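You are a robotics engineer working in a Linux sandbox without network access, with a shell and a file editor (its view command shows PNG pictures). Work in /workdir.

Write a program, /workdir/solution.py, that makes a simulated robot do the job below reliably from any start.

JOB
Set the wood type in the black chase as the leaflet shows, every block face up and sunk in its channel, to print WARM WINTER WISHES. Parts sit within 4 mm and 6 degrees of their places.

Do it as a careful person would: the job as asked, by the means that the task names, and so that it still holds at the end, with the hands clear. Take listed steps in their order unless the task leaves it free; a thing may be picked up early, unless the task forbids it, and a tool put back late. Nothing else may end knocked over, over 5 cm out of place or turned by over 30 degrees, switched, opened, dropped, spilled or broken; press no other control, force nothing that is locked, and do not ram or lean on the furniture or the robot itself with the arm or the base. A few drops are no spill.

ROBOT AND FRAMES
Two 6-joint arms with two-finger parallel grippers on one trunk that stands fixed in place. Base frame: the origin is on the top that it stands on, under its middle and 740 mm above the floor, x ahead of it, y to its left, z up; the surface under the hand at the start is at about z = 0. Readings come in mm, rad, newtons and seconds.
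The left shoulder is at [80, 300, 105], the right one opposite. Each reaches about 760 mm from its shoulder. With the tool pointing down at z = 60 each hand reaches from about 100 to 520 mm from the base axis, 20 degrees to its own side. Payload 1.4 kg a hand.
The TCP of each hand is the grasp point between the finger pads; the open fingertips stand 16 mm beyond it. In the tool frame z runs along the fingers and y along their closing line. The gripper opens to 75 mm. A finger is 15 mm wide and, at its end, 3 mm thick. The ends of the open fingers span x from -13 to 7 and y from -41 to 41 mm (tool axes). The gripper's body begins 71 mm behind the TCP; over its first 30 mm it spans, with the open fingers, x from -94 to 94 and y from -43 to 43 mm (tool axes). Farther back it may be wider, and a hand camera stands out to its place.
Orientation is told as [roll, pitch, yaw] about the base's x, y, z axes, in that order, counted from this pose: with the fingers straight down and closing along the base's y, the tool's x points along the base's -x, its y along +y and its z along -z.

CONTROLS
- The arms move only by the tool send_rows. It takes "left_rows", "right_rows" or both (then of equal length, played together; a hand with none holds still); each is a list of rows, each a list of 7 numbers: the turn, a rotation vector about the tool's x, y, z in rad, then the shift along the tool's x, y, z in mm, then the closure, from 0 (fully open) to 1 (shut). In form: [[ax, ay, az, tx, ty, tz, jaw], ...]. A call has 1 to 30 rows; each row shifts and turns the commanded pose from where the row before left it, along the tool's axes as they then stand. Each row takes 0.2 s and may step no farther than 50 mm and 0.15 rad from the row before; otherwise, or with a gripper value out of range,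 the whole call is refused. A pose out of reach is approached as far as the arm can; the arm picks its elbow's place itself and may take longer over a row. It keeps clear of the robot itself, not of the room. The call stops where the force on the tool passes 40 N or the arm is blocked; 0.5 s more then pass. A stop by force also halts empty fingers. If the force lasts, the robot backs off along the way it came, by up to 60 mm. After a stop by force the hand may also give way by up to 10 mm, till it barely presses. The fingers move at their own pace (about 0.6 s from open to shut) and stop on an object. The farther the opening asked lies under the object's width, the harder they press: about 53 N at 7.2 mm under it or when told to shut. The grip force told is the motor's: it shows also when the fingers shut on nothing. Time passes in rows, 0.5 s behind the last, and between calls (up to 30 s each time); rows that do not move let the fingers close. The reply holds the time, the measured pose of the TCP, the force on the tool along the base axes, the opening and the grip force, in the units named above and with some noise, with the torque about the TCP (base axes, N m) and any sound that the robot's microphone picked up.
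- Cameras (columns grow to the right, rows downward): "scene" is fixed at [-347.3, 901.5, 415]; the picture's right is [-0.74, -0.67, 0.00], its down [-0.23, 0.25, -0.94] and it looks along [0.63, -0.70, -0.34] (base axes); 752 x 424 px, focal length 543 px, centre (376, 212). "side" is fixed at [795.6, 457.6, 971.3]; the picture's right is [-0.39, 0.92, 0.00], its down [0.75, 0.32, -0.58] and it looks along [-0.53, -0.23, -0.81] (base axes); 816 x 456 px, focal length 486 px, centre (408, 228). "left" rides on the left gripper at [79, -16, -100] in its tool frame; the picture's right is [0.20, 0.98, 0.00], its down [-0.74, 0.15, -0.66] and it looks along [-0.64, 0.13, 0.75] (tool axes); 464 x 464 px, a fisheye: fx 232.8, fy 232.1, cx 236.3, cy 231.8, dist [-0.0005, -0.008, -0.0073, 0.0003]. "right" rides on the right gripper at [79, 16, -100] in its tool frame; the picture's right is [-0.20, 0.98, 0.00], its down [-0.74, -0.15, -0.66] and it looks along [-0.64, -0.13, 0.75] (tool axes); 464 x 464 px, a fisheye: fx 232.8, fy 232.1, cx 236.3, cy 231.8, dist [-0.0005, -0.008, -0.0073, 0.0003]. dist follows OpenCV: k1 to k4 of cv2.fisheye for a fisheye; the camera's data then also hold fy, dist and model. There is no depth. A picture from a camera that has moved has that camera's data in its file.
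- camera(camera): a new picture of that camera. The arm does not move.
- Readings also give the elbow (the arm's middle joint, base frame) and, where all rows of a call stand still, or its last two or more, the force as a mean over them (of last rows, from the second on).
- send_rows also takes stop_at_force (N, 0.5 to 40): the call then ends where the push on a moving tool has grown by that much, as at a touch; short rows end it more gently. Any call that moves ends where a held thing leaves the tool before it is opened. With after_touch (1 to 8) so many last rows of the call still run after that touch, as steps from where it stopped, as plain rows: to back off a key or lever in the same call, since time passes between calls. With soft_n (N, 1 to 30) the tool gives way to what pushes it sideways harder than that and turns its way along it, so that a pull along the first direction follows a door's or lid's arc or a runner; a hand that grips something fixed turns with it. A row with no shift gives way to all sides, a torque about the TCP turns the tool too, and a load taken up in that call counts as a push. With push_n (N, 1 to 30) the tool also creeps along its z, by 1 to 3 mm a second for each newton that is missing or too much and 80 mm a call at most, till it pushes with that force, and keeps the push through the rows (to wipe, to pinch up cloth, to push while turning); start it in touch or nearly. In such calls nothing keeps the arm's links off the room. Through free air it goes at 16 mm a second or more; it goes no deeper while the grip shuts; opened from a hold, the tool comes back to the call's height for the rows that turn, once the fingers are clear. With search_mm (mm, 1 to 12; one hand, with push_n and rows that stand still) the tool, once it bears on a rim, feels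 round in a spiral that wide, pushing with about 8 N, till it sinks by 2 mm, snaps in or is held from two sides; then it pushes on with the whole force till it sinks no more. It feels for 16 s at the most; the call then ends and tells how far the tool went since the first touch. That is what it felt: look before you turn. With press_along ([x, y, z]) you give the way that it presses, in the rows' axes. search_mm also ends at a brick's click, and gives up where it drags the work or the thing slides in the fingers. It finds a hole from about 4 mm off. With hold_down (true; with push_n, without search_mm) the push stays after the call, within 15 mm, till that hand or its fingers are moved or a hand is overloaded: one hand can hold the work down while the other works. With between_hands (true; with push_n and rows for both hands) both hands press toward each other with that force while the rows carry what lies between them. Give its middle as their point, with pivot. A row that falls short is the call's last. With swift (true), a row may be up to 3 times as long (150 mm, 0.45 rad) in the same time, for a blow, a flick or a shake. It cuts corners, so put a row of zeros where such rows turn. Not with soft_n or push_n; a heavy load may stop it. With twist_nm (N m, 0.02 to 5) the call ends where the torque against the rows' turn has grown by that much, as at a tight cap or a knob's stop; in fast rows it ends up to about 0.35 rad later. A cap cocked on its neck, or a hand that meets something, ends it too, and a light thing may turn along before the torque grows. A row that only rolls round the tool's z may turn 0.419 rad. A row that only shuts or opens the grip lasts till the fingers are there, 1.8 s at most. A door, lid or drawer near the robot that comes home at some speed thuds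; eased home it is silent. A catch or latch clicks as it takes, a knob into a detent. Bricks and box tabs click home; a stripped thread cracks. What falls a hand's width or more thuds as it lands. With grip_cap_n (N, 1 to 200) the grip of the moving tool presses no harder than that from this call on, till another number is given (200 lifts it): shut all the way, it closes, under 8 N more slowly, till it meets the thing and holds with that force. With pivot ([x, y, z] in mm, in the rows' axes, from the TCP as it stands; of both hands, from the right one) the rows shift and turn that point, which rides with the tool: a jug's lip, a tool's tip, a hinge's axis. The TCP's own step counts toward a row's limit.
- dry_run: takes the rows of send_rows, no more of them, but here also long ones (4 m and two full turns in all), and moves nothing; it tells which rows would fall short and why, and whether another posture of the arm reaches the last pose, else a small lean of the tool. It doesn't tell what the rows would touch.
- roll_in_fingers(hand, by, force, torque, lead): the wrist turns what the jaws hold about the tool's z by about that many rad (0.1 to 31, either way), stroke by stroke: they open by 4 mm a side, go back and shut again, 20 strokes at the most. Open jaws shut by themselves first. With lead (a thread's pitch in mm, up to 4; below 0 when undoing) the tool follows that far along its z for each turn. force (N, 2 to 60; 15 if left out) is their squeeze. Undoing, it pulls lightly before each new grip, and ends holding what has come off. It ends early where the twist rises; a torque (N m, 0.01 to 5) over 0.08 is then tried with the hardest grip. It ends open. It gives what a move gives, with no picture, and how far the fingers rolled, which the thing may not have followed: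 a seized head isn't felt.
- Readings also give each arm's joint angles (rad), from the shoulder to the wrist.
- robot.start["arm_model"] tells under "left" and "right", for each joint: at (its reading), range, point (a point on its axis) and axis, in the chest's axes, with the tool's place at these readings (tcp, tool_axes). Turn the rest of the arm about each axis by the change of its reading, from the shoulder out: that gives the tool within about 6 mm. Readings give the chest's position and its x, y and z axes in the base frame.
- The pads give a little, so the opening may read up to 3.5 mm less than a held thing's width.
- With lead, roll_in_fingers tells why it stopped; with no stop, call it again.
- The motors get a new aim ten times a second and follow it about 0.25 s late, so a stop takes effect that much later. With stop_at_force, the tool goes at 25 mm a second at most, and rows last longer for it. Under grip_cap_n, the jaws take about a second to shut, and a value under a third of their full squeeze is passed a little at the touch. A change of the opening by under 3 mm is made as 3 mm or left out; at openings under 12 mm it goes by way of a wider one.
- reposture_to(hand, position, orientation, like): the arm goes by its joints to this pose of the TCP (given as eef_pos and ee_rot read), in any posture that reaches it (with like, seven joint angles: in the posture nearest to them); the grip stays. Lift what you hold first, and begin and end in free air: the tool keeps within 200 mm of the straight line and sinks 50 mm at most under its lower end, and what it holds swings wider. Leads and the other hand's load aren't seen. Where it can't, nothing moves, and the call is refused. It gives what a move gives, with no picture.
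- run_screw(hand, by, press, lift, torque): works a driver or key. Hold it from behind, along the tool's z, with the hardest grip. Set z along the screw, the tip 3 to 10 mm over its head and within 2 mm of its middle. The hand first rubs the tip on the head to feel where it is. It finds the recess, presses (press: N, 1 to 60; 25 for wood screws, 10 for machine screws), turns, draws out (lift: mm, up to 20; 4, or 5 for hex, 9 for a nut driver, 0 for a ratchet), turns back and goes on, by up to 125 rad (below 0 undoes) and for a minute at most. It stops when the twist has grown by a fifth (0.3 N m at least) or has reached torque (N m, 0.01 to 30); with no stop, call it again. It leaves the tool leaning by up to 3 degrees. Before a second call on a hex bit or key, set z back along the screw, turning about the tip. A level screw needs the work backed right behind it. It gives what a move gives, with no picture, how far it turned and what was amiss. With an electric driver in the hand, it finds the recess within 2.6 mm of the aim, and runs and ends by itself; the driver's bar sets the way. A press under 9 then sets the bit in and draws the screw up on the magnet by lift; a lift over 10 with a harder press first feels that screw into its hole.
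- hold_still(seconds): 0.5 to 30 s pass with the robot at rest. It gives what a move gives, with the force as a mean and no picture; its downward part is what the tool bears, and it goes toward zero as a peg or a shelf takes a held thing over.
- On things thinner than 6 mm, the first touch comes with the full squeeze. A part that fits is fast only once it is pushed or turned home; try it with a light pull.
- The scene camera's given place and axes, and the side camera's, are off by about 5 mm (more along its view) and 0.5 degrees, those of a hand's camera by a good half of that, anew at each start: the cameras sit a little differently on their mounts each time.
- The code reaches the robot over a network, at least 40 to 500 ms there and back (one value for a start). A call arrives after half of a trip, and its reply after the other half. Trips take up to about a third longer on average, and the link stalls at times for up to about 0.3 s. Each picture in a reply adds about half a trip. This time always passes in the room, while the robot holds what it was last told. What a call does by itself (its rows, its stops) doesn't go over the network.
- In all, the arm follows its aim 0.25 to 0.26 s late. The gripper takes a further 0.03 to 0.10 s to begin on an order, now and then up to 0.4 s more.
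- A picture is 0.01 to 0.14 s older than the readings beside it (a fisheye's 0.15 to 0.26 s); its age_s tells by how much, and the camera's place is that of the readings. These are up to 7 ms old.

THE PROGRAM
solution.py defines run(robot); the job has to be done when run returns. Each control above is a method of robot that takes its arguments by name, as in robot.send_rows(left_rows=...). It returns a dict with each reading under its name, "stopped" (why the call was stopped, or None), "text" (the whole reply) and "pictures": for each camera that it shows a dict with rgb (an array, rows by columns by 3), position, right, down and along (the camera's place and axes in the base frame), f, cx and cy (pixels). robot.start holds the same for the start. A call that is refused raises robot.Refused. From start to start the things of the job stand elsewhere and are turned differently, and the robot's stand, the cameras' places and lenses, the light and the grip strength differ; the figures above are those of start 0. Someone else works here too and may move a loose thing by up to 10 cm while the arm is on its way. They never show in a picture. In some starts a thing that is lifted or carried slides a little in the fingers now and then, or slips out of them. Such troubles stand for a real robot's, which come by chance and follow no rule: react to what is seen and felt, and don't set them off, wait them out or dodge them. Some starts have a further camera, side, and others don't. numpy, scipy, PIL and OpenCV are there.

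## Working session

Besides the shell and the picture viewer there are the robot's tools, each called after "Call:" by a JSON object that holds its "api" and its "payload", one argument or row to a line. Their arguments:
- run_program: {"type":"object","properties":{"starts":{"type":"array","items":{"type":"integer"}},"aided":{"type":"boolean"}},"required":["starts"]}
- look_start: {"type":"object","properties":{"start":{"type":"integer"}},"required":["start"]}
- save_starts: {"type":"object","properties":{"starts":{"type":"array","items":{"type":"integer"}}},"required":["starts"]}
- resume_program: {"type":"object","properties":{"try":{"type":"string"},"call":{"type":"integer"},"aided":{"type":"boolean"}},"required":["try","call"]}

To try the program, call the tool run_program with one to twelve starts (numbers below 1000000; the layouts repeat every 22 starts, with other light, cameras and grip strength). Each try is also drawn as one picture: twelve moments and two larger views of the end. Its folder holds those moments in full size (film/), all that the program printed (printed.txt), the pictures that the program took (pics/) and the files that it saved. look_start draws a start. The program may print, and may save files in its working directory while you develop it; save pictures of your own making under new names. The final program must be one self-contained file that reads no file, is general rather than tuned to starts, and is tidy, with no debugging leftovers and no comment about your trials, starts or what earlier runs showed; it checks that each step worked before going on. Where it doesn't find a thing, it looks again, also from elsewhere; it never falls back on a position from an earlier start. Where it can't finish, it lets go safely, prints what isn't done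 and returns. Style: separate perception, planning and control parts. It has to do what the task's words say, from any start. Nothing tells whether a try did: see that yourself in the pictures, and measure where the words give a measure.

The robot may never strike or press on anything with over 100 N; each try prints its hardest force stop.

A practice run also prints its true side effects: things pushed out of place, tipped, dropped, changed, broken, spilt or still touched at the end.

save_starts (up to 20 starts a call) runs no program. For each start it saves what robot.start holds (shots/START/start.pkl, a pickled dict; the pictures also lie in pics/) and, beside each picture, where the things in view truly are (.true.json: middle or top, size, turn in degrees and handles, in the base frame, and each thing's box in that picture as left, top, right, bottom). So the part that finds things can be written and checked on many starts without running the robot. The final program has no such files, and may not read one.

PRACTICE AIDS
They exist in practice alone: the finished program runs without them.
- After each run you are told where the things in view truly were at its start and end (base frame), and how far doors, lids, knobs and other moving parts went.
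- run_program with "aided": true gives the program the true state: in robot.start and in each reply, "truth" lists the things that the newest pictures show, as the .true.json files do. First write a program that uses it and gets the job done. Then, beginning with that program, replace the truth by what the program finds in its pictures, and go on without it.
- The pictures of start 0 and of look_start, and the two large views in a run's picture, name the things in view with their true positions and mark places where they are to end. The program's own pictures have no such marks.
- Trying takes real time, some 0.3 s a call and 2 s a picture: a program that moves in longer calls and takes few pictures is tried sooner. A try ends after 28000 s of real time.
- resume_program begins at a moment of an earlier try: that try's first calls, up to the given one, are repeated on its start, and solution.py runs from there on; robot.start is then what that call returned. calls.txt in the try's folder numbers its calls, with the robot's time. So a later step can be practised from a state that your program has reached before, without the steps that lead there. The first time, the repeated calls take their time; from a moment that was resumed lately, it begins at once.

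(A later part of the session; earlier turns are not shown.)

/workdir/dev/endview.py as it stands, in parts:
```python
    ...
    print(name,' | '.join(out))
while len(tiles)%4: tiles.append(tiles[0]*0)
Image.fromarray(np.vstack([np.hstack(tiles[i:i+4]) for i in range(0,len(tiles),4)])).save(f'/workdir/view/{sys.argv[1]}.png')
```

View /workdir/view/a.png

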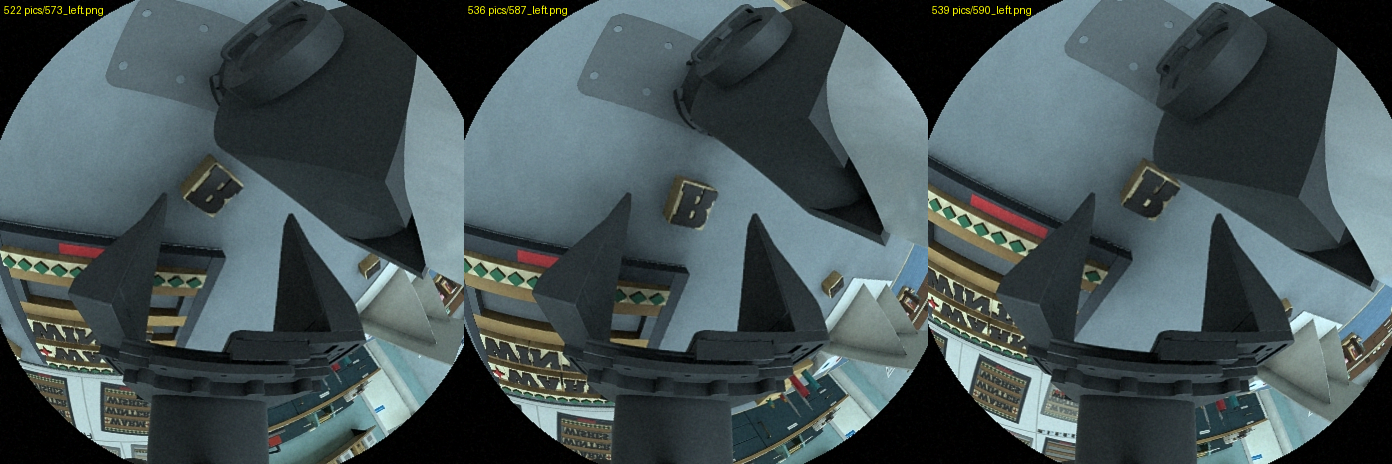

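Call:
{"api": "run_program", "payload": {
  "starts": [128,129,130,131,132,133,134,135,136,137]
}}

```text
start 128: the program ran to its end; ended at 1099 s after 816 calls; force stops 0; side effects: none; picture: runs/043_start128/film.png
truly, at the start (base frame, mm): diamond border block middle [461.0, 397.0, 12.0], turned -101.0 degrees; diamond border block middle [421.0, -306.0, 12.0], turned -14.0 degrees; star block middle [105.0, 2.0, 12.0], turned -45.0 degrees; letter w block middle [105.0, 113.0, 12.0], turned 132.0 degrees; letter a block middle [449.0, -121.0, 12.0], turned -62.0 degrees; letter r block middle [300.0, 291.0, 12.0], turned 0.0 degrees; letter m block middle [303.0, 507.0, 12.0], turned -8.0 degrees; star block middle [241.0, -43.0, 12.0], turned -158.0 degrees; letter w block middle [581.0, 387.0, 12.0], turned 101.0 degrees; letter i block middle [209.0, -201.0, 12.0], turned 107.0 degrees; letter n block middle [373.0, -108.0, 12.0], turned -178.0 degrees; letter t block middle [180.0, -129.0, 12.0], turned 160.0 degrees; letter e block middle [125.0, 238.0, 12.0], turned 128.0 degrees; letter r block middle [350.0, 416.0, 12.0], turned -41.0 degrees; letter w block middle [236.0, 420.0, 12.0], turned 24.0 degrees; letter i block middle [219.0, 540.0, 12.0], turned -149.0 degrees
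truly, at the end (base frame, mm): diamond border block middle [438.0, 120.0, 15.0], turned -90.0 degrees; diamond border block middle [232.0, 121.0, 15.0], turned 90.0 degrees; star block middle [390.0, 35.0, 15.0], turned -90.0 degrees; letter w block middle [335.0, 51.0, 15.0], turned -90.0 degrees; letter a block middle [390.0, 105.0, 15.0], turned -90.0 degrees; letter r block middle [390.0, 138.0, 15.0], turned -90.0 degrees; letter m block middle [391.0, 173.0, 15.0], turned -90.0 degrees; star block middle [390.0, 205.0, 15.0], turned -90.0 degrees; letter w block middle [279.0, 58.0, 15.0], turned -90.0 degrees; letter i block middle [335.0, 81.0, 15.0], turned 90.0 degrees; letter n block middle [334.0, 106.0, 15.0], turned -90.0 degrees; letter t block middle [335.0, 141.0, 15.0], turned -90.0 degrees; letter e block middle [279.0, 164.0, 15.0], turned -90.0 degrees; letter r block middle [335.0, 196.0, 15.0], turned -90.0 degrees; letter w block middle [390.0, 68.0, 15.0], turned -90.0 degrees; letter i block middle [280.0, 88.0, 15.0], turned -90.0 degrees
The form is set.

start 129: the program ran to its end; ended at 1067 s after 701 calls; force stops 0; side effects: none; picture: runs/043_start129/film.png
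truly, at the start (base frame, mm): diamond border block middle [509.0, 320.0, 12.0], turned -32.0 degrees; diamond border block middle [606.0, -321.0, 12.0], turned -62.0 degrees; star block middle [156.0, -136.0, 12.0], turned -134.0 degrees; letter w block middle [311.0, -346.0, 12.0], turned -148.0 degrees; letter a block middle [274.0, -439.0, 12.0], turned 51.0 degrees; letter r block middle [435.0, 194.0, 12.0], turned -177.0 degrees; letter m block middle [221.0, 327.0, 12.0], turned 29.0 degrees; star block middle [479.0, -262.0, 12.0], turned 78.0 degrees; letter w block middle [192.0, 181.0, 12.0], turned -150.0 degrees; letter i block middle [169.0, -408.0, 12.0], turned -163.0 degrees; letter n block middle [381.0, -289.0, 12.0], turned -145.0 degrees; letter t block middle [289.0, -238.0, 12.0], turned 132.0 degrees; letter e block middle [134.0, -67.0, 12.0], turned -14.0 degrees; letter r block middle [85.0, 123.0, 12.0], turned -36.0 degrees; letter w block middle [364.0, 181.0, 12.0], turned -60.0 degrees; letter i block middle [374.0, 277.0, 12.0], turned 163.0 degrees
truly, at the end (base frame, mm): diamond border block middle [437.0, -31.0, 15.0], turned -90.0 degrees; diamond border block middle [233.0, -29.0, 15.0], turned 90.0 degrees; star block middle [391.0, -115.0, 15.0], turned -90.0 degrees; letter w block middle [390.0, -82.0, 15.0], turned -90.0 degrees; letter a block middle [391.0, -45.0, 15.0], turned -90.0 degrees; letter r block middle [335.0, 46.0, 15.0], turned -90.0 degrees; letter m block middle [391.0, 23.0, 15.0], turned -90.0 degrees; star block middle [390.0, 55.0, 15.0], turned 90.0 degrees; letter w block middle [336.0, -99.0, 15.0], turned -90.0 degrees; letter i block middle [335.0, -69.0, 15.0], turned -90.0 degrees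; letter n block middle [335.0, -44.0, 15.0], turned -90.0 degrees; letter t block middle [335.0, -9.0, 15.0], turned -90.0 degrees; letter e block middle [335.0, 18.0, 15.0], turned -90.0 degrees; letter r block middle [390.0, -12.0, 15.0], turned -90.0 degrees; letter w block middle [280.0, -92.0, 15.0], turned -90.0 degrees; letter i block middle [279.0, -62.0, 15.0], turned 90.0 degrees
The form is set.

start 130: the program ran to its end; ended at 1363 s after 881 calls; force stops 0; side effects: none; picture: runs/043_start130/film.png
truly, at the start (base frame, mm): diamond border block middle [578.0, 346.0, 12.0], turned 1.0 degrees; diamond border block middle [260.0, -467.0, 12.0], turned 169.0 degrees; star block middle [206.0, -301.0, 12.0], turned -112.0 degrees; letter w block middle [299.0, -240.0, 12.0], turned 153.0 degrees; letter a block middle [102.0, -118.0, 12.0], turned 90.0 degrees; letter r block middle [375.0, 263.0, 12.0], turned 48.0 degrees; letter m block middle [412.0, 374.0, 12.0], turned 64.0 degrees; star block middle [406.0, -346.0, 12.0], turned 53.0 degrees; letter w block middle [146.0, 128.0, 12.0], turned 26.0 degrees; letter i block middle [329.0, -141.0, 12.0], turned 103.0 degrees; letter n block middle [577.0, -301.0, 12.0], turned -7.0 degrees; letter t block middle [465.0, -375.0, 12.0], turned -51.0 degrees; letter e block middle [428.0, 195.0, 12.0], turned 144.0 degrees; letter r block middle [189.0, 317.0, 12.0], turned 120.0 degrees; letter w block middle [340.0, 377.0, 12.0], turned 90.0 degrees; letter i block middle [520.0, 414.0, 12.0], turned -68.0 degrees
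truly, at the end (base frame, mm): diamond border block middle [232.0, 20.0, 15.0], turned -90.0 degrees; diamond border block middle [437.0, 21.0, 15.0], turned -90.0 degrees; star block middle [391.0, 105.0, 15.0], turned 90.0 degrees; letter w block middle [391.0, -32.0, 15.0], turned -90.0 degrees; letter a block middle [391.0, 5.0, 15.0], turned -90.0 degrees; letter r block middle [390.0, 38.0, 15.0], turned -91.0 degrees; letter m block middle [391.0, 73.0, 15.0], turned -90.0 degrees; star block middle [390.0, -65.0, 15.0], turned 90.0 degrees; letter w block middle [334.0, -49.0, 15.0], turned -90.0 degrees; letter i block middle [334.0, -19.0, 15.0], turned 90.0 degrees; letter n block middle [334.0, 6.0, 15.0], turned -90.0 degrees; letter t block middle [334.0, 41.0, 15.0], turned -90.0 degrees; letter e block middle [280.0, 64.0, 15.0], turned -90.0 degrees; letter r block middle [335.0, 96.0, 15.0], turned -90.0 degrees; letter w block middle [279.0, -42.0, 15.0], turned -90.0 degrees; letter i block middle [279.0, -12.0, 15.0], turned 90.0 degrees
The form is set.

start 131: the program ran to its end; ended at 1077 s after 794 calls; force stops 0; side effects: none; picture: runs/043_start131/film.png
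truly, at the start (base frame, mm): diamond border block middle [400.0, 233.0, 12.0], turned 94.0 degrees; diamond border block middle [463.0, -350.0, 12.0], turned 7.0 degrees; star block middle [151.0, -357.0, 12.0], turned -59.0 degrees; letter w block middle [407.0, -531.0, 12.0], turned -79.0 degrees; letter a block middle [281.0, -293.0, 12.0], turned 1.0 degrees; letter r block middle [382.0, 97.0, 12.0], turned 112.0 degrees; letter m block middle [265.0, 341.0, 12.0], turned -128.0 degrees; star block middle [113.0, -54.0, 12.0], turned 114.0 degrees; letter w block middle [544.0, 198.0, 12.0], turned -106.0 degrees; letter i block middle [291.0, -424.0, 12.0], turned -106.0 degrees; letter n block middle [247.0, -488.0, 12.0], turned 129.0 degrees; letter t block middle [215.0, -253.0, 12.0], turned -94.0 degrees; letter e block middle [257.0, 83.0, 12.0], turned 37.0 degrees; letter r block middle [140.0, 332.0, 12.0], turned -26.0 degrees; letter w block middle [341.0, 221.0, 12.0], turned -153.0 degrees; letter i block middle [112.0, 182.0, 12.0], turned 115.0 degrees
truly, at the end (base frame, mm): diamond border block middle [233.0, -81.0, 15.0], turned -90.0 degrees; diamond border block middle [437.0, -79.0, 15.0], turned 90.0 degrees; star block middle [390.0, 5.0, 15.0], turned 90.0 degrees; letter w block middle [391.0, -132.0, 15.0], turned -90.0 degrees; letter a block middle [391.0, -95.0, 15.0], turned -90.0 degrees; letter r block middle [391.0, -62.0, 15.0], turned -90.0 degrees; letter m block middle [391.0, -27.0, 15.0], turned -90.0 degrees; star block middle [391.0, -165.0, 15.0], turned -90.0 degrees; letter w block middle [280.0, -142.0, 15.0], turned -90.0 degrees; letter i block middle [334.0, -119.0, 15.0], turned -90.0 degrees; letter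 n block middle [335.0, -94.0, 15.0], turned -90.0 degrees; letter t block middle [335.0, -59.0, 15.0], turned -90.0 degrees; letter e block middle [335.0, -32.0, 15.0], turned -90.0 degrees; letter r block middle [335.0, -4.0, 15.0], turned -90.0 degrees; letter w block middle [336.0, -149.0, 15.0], turned -90.0 degrees; letter i block middle [280.0, -112.0, 15.0], turned -90.0 degrees
* of *WARM*: the right arm would come too near the robot itself; trying again
The form is set.

start 132: the program ran to its end; ended at 1152 s after 831 calls; force stops 0; side effects: none; picture: runs/043_start132/film.png
truly, at the start (base frame, mm): diamond border block middle [473.0, 450.0, 12.0], turned 95.0 degrees; diamond border block middle [554.0, -57.0, 12.0], turned -165.0 degrees; star block middle [79.0, 70.0, 12.0], turned 171.0 degrees; letter w block middle [216.0, -87.0, 12.0], turned 107.0 degrees; letter a block middle [159.0, -198.0, 12.0], turned 152.0 degrees; letter r block middle [353.0, 381.0, 12.0], turned -140.0 degrees; letter m block middle [155.0, 391.0, 12.0], turned 106.0 degrees; star block middle [301.0, 32.0, 12.0], turned 167.0 degrees; letter w block middle [437.0, 632.0, 12.0], turned 71.0 degrees; letter i block middle [156.0, 11.0, 12.0], turned 41.0 degrees; letter n block middle [404.0, -95.0, 12.0], turned -114.0 degrees; letter t block middle [134.0, -107.0, 12.0], turned 67.0 degrees; letter e block middle [262.0, 366.0, 12.0], turned -81.0 degrees; letter r block middle [299.0, 481.0, 12.0], turned 14.0 degrees; letter w block middle [188.0, 458.0, 12.0], turned 35.0 degrees; letter i block middle [269.0, 635.0, 12.0], turned 7.0 degrees
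truly, at the end (base frame, mm): diamond border block middle [437.0, 219.0, 15.0], turned -90.0 degrees; diamond border block middle [232.0, 219.0, 15.0], turned -90.0 degrees; star block middle [390.0, 305.0, 15.0], turned -90.0 degrees; letter w block middle [335.0, 151.0, 15.0], turned -90.0 degrees; letter a block middle [391.0, 205.0, 15.0], turned -90.0 degrees; letter r block middle [390.0, 238.0, 15.0], turned -90.0 degrees; letter m block middle [390.0, 273.0, 15.0], turned -90.0 degrees; star block middle [391.0, 135.0, 15.0], turned 90.0 degrees; letter w block middle [280.0, 158.0, 15.0], turned -90.0 degrees; letter i block middle [334.0, 181.0, 15.0], turned 90.0 degrees; letter n block middle [336.0, 206.0, 15.0], turned -90.0 degrees; letter t block middle [336.0, 241.0, 15.0], turned -90.0 degrees; letter e block middle [336.0, 268.0, 15.0], turned -90.0 degrees; letter r block middle [336.0, 296.0, 15.0], turned -90.0 degrees; letter w block middle [390.0, 168.0, 15.0], turned -90.0 degrees; letter i block middle [280.0, 188.0, 15.0], turned 90.0 degrees
N of WINTER: the hand does not come to rest over the block; trying again
The form is set.

start 133: the program ran to its end; ended at 1130 s after 855 calls; force stops 0; side effects: none; picture: runs/043_start133/film.png
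truly, at the start (base frame, mm): diamond border block middle [543.0, 380.0, 12.0], turned 179.0 degrees; diamond border block middle [399.0, -280.0, 12.0], turned -57.0 degrees; star block middle [298.0, -277.0, 12.0], turned 35.0 degrees; letter w block middle [355.0, -65.0, 12.0], turned 114.0 degrees; letter a block middle [233.0, -182.0, 12.0], turned 38.0 degrees; letter r block middle [284.0, 448.0, 12.0], turned 153.0 degrees; letter m block middle [203.0, 404.0, 12.0], turned 4.0 degrees; star block middle [451.0, -107.0, 12.0], turned -67.0 degrees; letter w block middle [347.0, 360.0, 12.0], turned -98.0 degrees; letter i block middle [108.0, -167.0, 12.0], turned -178.0 degrees; letter n block middle [34.0, -109.0, 12.0], turned -107.0 degrees; letter t block middle [447.0, -32.0, 12.0], turned -148.0 degrees; letter e block middle [429.0, 333.0, 12.0], turned -61.0 degrees; letter r block middle [319.0, 506.0, 12.0], turned 116.0 degrees; letter w block middle [477.0, 474.0, 12.0], turned -73.0 degrees; letter i block middle [398.0, 489.0, 12.0], turned 57.0 degrees
truly, at the end (base frame, mm): diamond border block middle [232.0, 119.0, 15.0], turned 90.0 degrees; diamond border block middle [437.0, 120.0, 15.0], turned 90.0 degrees; star block middle [390.0, 35.0, 15.0], turned 90.0 degrees; letter w block middle [279.0, 58.0, 15.0], turned -90.0 degrees; letter a block middle [390.0, 105.0, 15.0], turned -90.0 degrees; letter r block middle [390.0, 138.0, 15.0], turned -90.0 degrees; letter m block middle [391.0, 173.0, 15.0], turned -90.0 degrees; star block middle [390.0, 205.0, 15.0], turned 90.0 degrees; letter w block middle [390.0, 68.0, 15.0], turned -90.0 degrees; letter i block middle [279.0, 88.0, 15.0], turned 90.0 degrees; letter n block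 middle [335.0, 106.0, 15.0], turned -90.0 degrees; letter t block middle [335.0, 141.0, 15.0], turned -90.0 degrees; letter e block middle [335.0, 168.0, 15.0], turned -90.0 degrees; letter r block middle [335.0, 196.0, 15.0], turned -90.0 degrees; letter w block middle [335.0, 51.0, 15.0], turned -90.0 degrees; letter i block middle [335.0, 81.0, 15.0], turned -90.0 degrees
far border: the fingers did not get down beside the block; trying again
The form is set.

start 134: the program ran to its end; ended at 1018 s after 762 calls; force stops 0; side effects: none; picture: runs/043_start134/film.png
truly, at the start (base frame, mm): diamond border block middle [441.0, 146.0, 12.0], turned -95.0 degrees; diamond border block middle [442.0, -314.0, 12.0], turned -88.0 degrees; star block middle [216.0, -359.0, 12.0], turned -124.0 degrees; letter w block middle [522.0, -382.0, 12.0], turned -61.0 degrees; letter a block middle [327.0, -322.0, 12.0], turned 50.0 degrees; letter r block middle [358.0, 355.0, 12.0], turned -155.0 degrees; letter m block middle [327.0, 280.0, 12.0], turned -74.0 degrees; star block middle [211.0, -236.0, 12.0], turned 69.0 degrees; letter w block middle [343.0, 110.0, 12.0], turned -32.0 degrees; letter i block middle [364.0, -456.0, 12.0], turned 172.0 degrees; letter n block middle [267.0, -417.0, 12.0], turned 26.0 degrees; letter t block middle [143.0, -160.0, 12.0], turned 163.0 degrees; letter e block middle [82.0, -118.0, 12.0], turned 10.0 degrees; letter r block middle [68.0, 125.0, 12.0], turned 141.0 degrees; letter w block middle [226.0, 125.0, 12.0], turned -172.0 degrees; letter i block middle [151.0, 35.0, 12.0], turned 99.0 degrees
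truly, at the end (base frame, mm): diamond border block middle [233.0, -80.0, 15.0], turned -90.0 degrees; diamond border block middle [437.0, -79.0, 15.0], turned 90.0 degrees; star block middle [391.0, -165.0, 15.0], turned -90.0 degrees; letter w block middle [335.0, -149.0, 15.0], turned -90.0 degrees; letter a block middle [391.0, -95.0, 15.0], turned -90.0 degrees; letter r block middle [336.0, -4.0, 15.0], turned -90.0 degrees; letter m block middle [391.0, -27.0, 15.0], turned -90.0 degrees; star block middle [391.0, 5.0, 15.0], turned 90.0 degrees; letter w block middle [280.0, -142.0, 15.0], turned -90.0 degrees; letter i block middle [335.0, -119.0, 15.0], turned -90.0 degrees; letter n block middle [335.0, -94.0, 15.0], turned -90.0 degrees; letter t block middle [336.0, -59.0, 15.0], turned -90.0 degrees; letter e block middle [280.0, -36.0, 15.0], turned -90.0 degrees; letter r block middle [391.0, -62.0, 15.0], turned -90.0 degrees; letter w block middle [391.0, -132.0, 15.0], turned -90.0 degrees; letter i block middle [280.0, -112.0, 15.0], turned 90.0 degrees
The form is set.

start 135: the program ran to its end; ended at 1365 s after 778 calls; force stops 0; side effects: none; picture: runs/043_start135/film.png
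truly, at the start (base frame, mm): diamond border block middle [408.0, 126.0, 12.0], turned -4.0 degrees; diamond border block middle [520.0, -508.0, 12.0], turned 105.0 degrees; star block middle [67.0, -443.0, 12.0], turned 20.0 degrees; letter w block middle [272.0, -385.0, 12.0], turned 116.0 degrees; letter a block middle [164.0, -376.0, 12.0], turned 120.0 degrees; letter r block middle [157.0, -120.0, 12.0], turned -126.0 degrees; letter m block middle [219.0, 67.0, 12.0], turned 127.0 degrees; star block middle [332.0, -517.0, 12.0], turned -122.0 degrees; letter w block middle [186.0, 145.0, 12.0], turned 5.0 degrees; letter i block middle [351.0, -361.0, 12.0], turned 115.0 degrees; letter n block middle [143.0, -267.0, 12.0], turned 163.0 degrees; letter t block middle [303.0, -450.0, 12.0], turned -125.0 degrees; letter e block middle [195.0, 219.0, 12.0], turned -81.0 degrees; letter r block middle [223.0, -15.0, 12.0], turned -70.0 degrees; letter w block middle [461.0, 29.0, 12.0], turned -175.0 degrees; letter i block middle [85.0, -70.0, 12.0], turned 170.0 degrees
truly, at the end (base frame, mm): diamond border block middle [233.0, -181.0, 15.0], turned -90.0 degrees; diamond border block middle [437.0, -179.0, 15.0], turned -90.0 degrees; star block middle [390.0, -95.0, 15.0], turned -90.0 degrees; letter w block middle [390.0, -232.0, 15.0], turned -90.0 degrees; letter a block middle [390.0, -195.0, 15.0], turned -90.0 degrees; letter r block middle [391.0, -162.0, 15.0], turned -90.0 degrees; letter m block middle [391.0, -127.0, 15.0], turned -90.0 degrees; star block middle [390.0, -265.0, 15.0], turned 90.0 degrees; letter w block middle [335.0, -249.0, 15.0], turned -90.0 degrees; letter i block middle [335.0, -219.0, 15.0], turned -90.0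 degrees; letter n block middle [336.0, -194.0, 15.0], turned -90.0 degrees; letter t block middle [336.0, -160.0, 15.0], turned -90.0 degrees; letter e block middle [280.0, -136.0, 15.0], turned -90.0 degrees; letter r block middle [335.0, -104.0, 15.0], turned -90.0 degrees; letter w block middle [280.0, -242.0, 15.0], turned -90.0 degrees; letter i block middle [280.0, -212.0, 15.0], turned 90.0 degrees
The form is set.

start 136: the program ran to its end; ended at 1250 s after 864 calls; force stops 0; side effects: none; picture: runs/043_start136/film.png
truly, at the start (base frame, mm): diamond border block middle [487.0, 363.0, 12.0], turned 2.0 degrees; diamond border block middle [370.0, -323.0, 12.0], turned -18.0 degrees; star block middle [291.0, -198.0, 12.0], turned 81.0 degrees; letter w block middle [301.0, -405.0, 12.0], turned -108.0 degrees; letter a block middle [172.0, -188.0, 12.0], turned 17.0 degrees; letter r block middle [441.0, 273.0, 12.0], turned -83.0 degrees; letter m block middle [280.0, 456.0, 12.0], turned 30.0 degrees; star block middle [441.0, -186.0, 12.0], turned -62.0 degrees; letter w block middle [374.0, 448.0, 12.0], turned -107.0 degrees; letter i block middle [539.0, -223.0, 12.0], turned -130.0 degrees; letter n block middle [374.0, -224.0, 12.0], turned 61.0 degrees; letter t block middle [159.0, -280.0, 12.0], turned -29.0 degrees; letter e block middle [440.0, 213.0, 12.0], turned -157.0 degrees; letter r block middle [574.0, 300.0, 12.0], turned -14.0 degrees; letter w block middle [331.0, 263.0, 12.0], turned -136.0 degrees; letter i block middle [281.0, 199.0, 12.0], turned -28.0 degrees
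truly, at the end (base frame, mm): diamond border block middle [437.0, 19.0, 15.0], turned -90.0 degrees; diamond border block middle [233.0, 21.0, 15.0], turned 90.0 degrees; star block middle [390.0, -65.0, 15.0], turned 90.0 degrees; letter w block middle [390.0, -32.0, 15.0], turned -90.0 degrees; letter a block middle [390.0, 5.0, 15.0], turned -90.0 degrees; letter r block middle [390.0, 38.0, 15.0], turned -90.0 degrees; letter m block middle [391.0, 73.0, 15.0], turned -90.0 degrees; star block middle [391.0, 105.0, 15.0], turned -90.0 degrees; letter w block middle [280.0, -42.0, 15.0], turned -90.0 degrees; letter i block middle [280.0, -12.0, 15.0], turned -90.0 degrees; letter n block middle [335.0, 6.0, 15.0], turned -90.0 degrees; letter t block middle [334.0, 40.0, 15.0], turned -91.0 degrees; letter e block middle [279.0, 64.0, 15.0], turned -90.0 degrees; letter r block middle [335.0, 96.0, 15.0], turned -90.0 degrees; letter w block middle [335.0, -49.0, 15.0], turned -90.0 degrees; letter i block middle [334.0, -19.0, 15.0], turned -90.0 degrees
The form is set.

start 137: the program ran to its end; ended at 1063 s after 729 calls; force stops 0; side effects: none; picture: runs/043_start137/film.png
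truly, at the start (base frame, mm): diamond border block middle [450.0, 451.0, 12.0], turned -105.0 degrees; diamond border block middle [555.0, -248.0, 12.0], turned 44.0 degrees; star block middle [175.0, -224.0, 12.0], turned 7.0 degrees; letter w block middle [267.0, -360.0, 12.0], turned 0.0 degrees; letter a block middle [125.0, -28.0, 12.0], turned -88.0 degrees; letter r block middle [124.0, 558.0, 12.0], turned 134.0 degrees; letter m block middle [98.0, 484.0, 12.0], turned -35.0 degrees; star block middle [30.0, -119.0, 12.0], turned 30.0 degrees; letter w block middle [348.0, 379.0, 12.0], turned -79.0 degrees; letter i block middle [357.0, -207.0, 12.0], turned -95.0 degrees; letter n block middle [144.0, 170.0, 12.0], turned -76.0 degrees; letter t block middle [248.0, -49.0, 12.0], turned -68.0 degrees; letter e block middle [389.0, 315.0, 12.0], turned -92.0 degrees; letter r block middle [225.0, 442.0, 12.0], turned -57.0 degrees; letter w block middle [602.0, 357.0, 12.0], turned -161.0 degrees; letter i block middle [322.0, 437.0, 12.0], turned -89.0 degrees
truly, at the end (base frame, mm): diamond border block middle [437.0, 119.0, 15.0], turned 90.0 degrees; diamond border block middle [232.0, 121.0, 15.0], turned 90.0 degrees; star block middle [390.0, 35.0, 15.0], turned 90.0 degrees; letter w block middle [334.0, 51.0, 15.0], turned -90.0 degrees; letter a block middle [390.0, 105.0, 15.0], turned -90.0 degrees; letter r block middle [335.0, 196.0, 15.0], turned -90.0 degrees; letter m block middle [390.0, 173.0, 15.0], turned -90.0 degrees; star block middle [390.0, 205.0, 15.0], turned 90.0 degrees; letter w block middle [390.0, 68.0, 15.0], turned -90.0 degrees; letter i block middle [279.0, 88.0, 15.0], turned -90.0 degrees; letter n block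 middle [335.0, 106.0, 15.0], turned -90.0 degrees; letter t block middle [334.0, 141.0, 15.0], turned -90.0 degrees; letter e block middle [335.0, 168.0, 15.0], turned -90.0 degrees; letter r block middle [390.0, 138.0, 15.0], turned -90.0 degrees; letter w block middle [279.0, 58.0, 15.0], turned -90.0 degrees; letter i block middle [334.0, 81.0, 15.0], turned 90.0 degrees
The form is set.
```

```bash
cd /workdir/dev; sed -i 's/len(tiles)%4/len(tiles)%5/; s/tiles\[i:i+4\]) for i in range(0,len(tiles),4)/tiles[i:i+5]) for i in range(0,len(tiles),5)/' endview.py; time N=12 python3 endview.py end043 043_
```

```text
128 W ? | I dy-2.7 dz+0.1 | S dy-1.4 dz+1.6 flip [1.11 1.13 0.97] | H dy-3.2 dz+0.4 | E dy-2.5 dz+0.7 | S dy-0.7 dz+0.4 flip [1.3  1.39]
129 W dy-0.7 dz+0.9 | I dy-1.8 dz-0.4 | S dy-1.5 dz+0.6 flip [1.18 1.07 1.18] | H dy-2.1 dz+1.6 | E dy-2.5 dz+3.0 | S dy-1.7 dz-0.1 flip [1.39 1.1  1.06]
130 W dy-0.0 dz+1.9 | I dy-3.1 dz-1.2 | S dy-2.1 dz+0.6 flip [1.33 1.31 0.98] | H dy-2.7 dz-0.1 | E dy-2.4 dz-0.0 | S dy-0.2 dz+0.4 flip [1.4  1.24]
131 W dy-0.0 dz+1.9 | I dy-0.5 dz+1.4 | S dy-1.0 dz+1.5 flip [1.13 1.27 1.2 ] | H dy-1.6 dz+1.8 | E dy-1.6 dz+4.4 | S dy-1.7 dz+1.1 flip [1.32]
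132 W dy+0.4 dz+1.7 | I dy-0.6 dz+0.3 | S dy-1.0 dz+0.7 flip [1.31 1.31 0.92] | H dy-2.1 dz+0.3 | E dy-2.1 dz+1.6 | S dy-1.0 dz+1.2 flip [1.56]
133 W dy+0.1 dz+1.1 | I dy-2.6 dz-1.4 | S dy-2.4 dz+0.2 flip [1.4  0.95 1.  ] | H dy-3.1 dz-0.6 | E dy-1.5 dz+0.6 | S dy+0.3 dz+0.4 flip [1.45 1.26]
134 W dy-0.7 dz+3.5 | I dy-0.9 dz+1.9 | S dy-1.2 dz+1.4 flip [1.25 1.24 1.21] | H dy-1.6 dz+0.9 | E dy-2.0 dz+0.5 | S dy+0.4 dz+0.9 flip [1.22 1.08 1.33]
135 W dy+0.2 dz+2.2 | I dy-0.2 dz+1.8 | S dy-1.0 dz+1.6 flip [1.24 1.16 1.17] | H dy-1.6 dz+1.4 | E dy-1.8 dz+1.4 | S dy-0.6 dz+2.1 flip [1.36 1.19 1.19]
136 W dy-0.1 dz+3.0 | I dy-1.1 dz+2.2 | S dy-1.1 dz+3.8 flip [1.32 1.13 0.98] | H dy-3.0 dz+0.7 | E dy-3.1 dz+4.6 | S dy-1.0 dz+1.6 flip [1.16 1.39 1.25]
137 W dy-0.8 dz+1.6 | I dy-4.7 dz-2.1 | S dy-2.6 dz+1.1 flip [1.29 1.11 1.02] | H dy-2.7 dz+1.3 | E dy-2.6 dz+0.2 | S dy-1.1 dz+0.7 flip [1.43 1.19]
real	3m13.563s
user	3m8.735s
sys	0m0.393s
```

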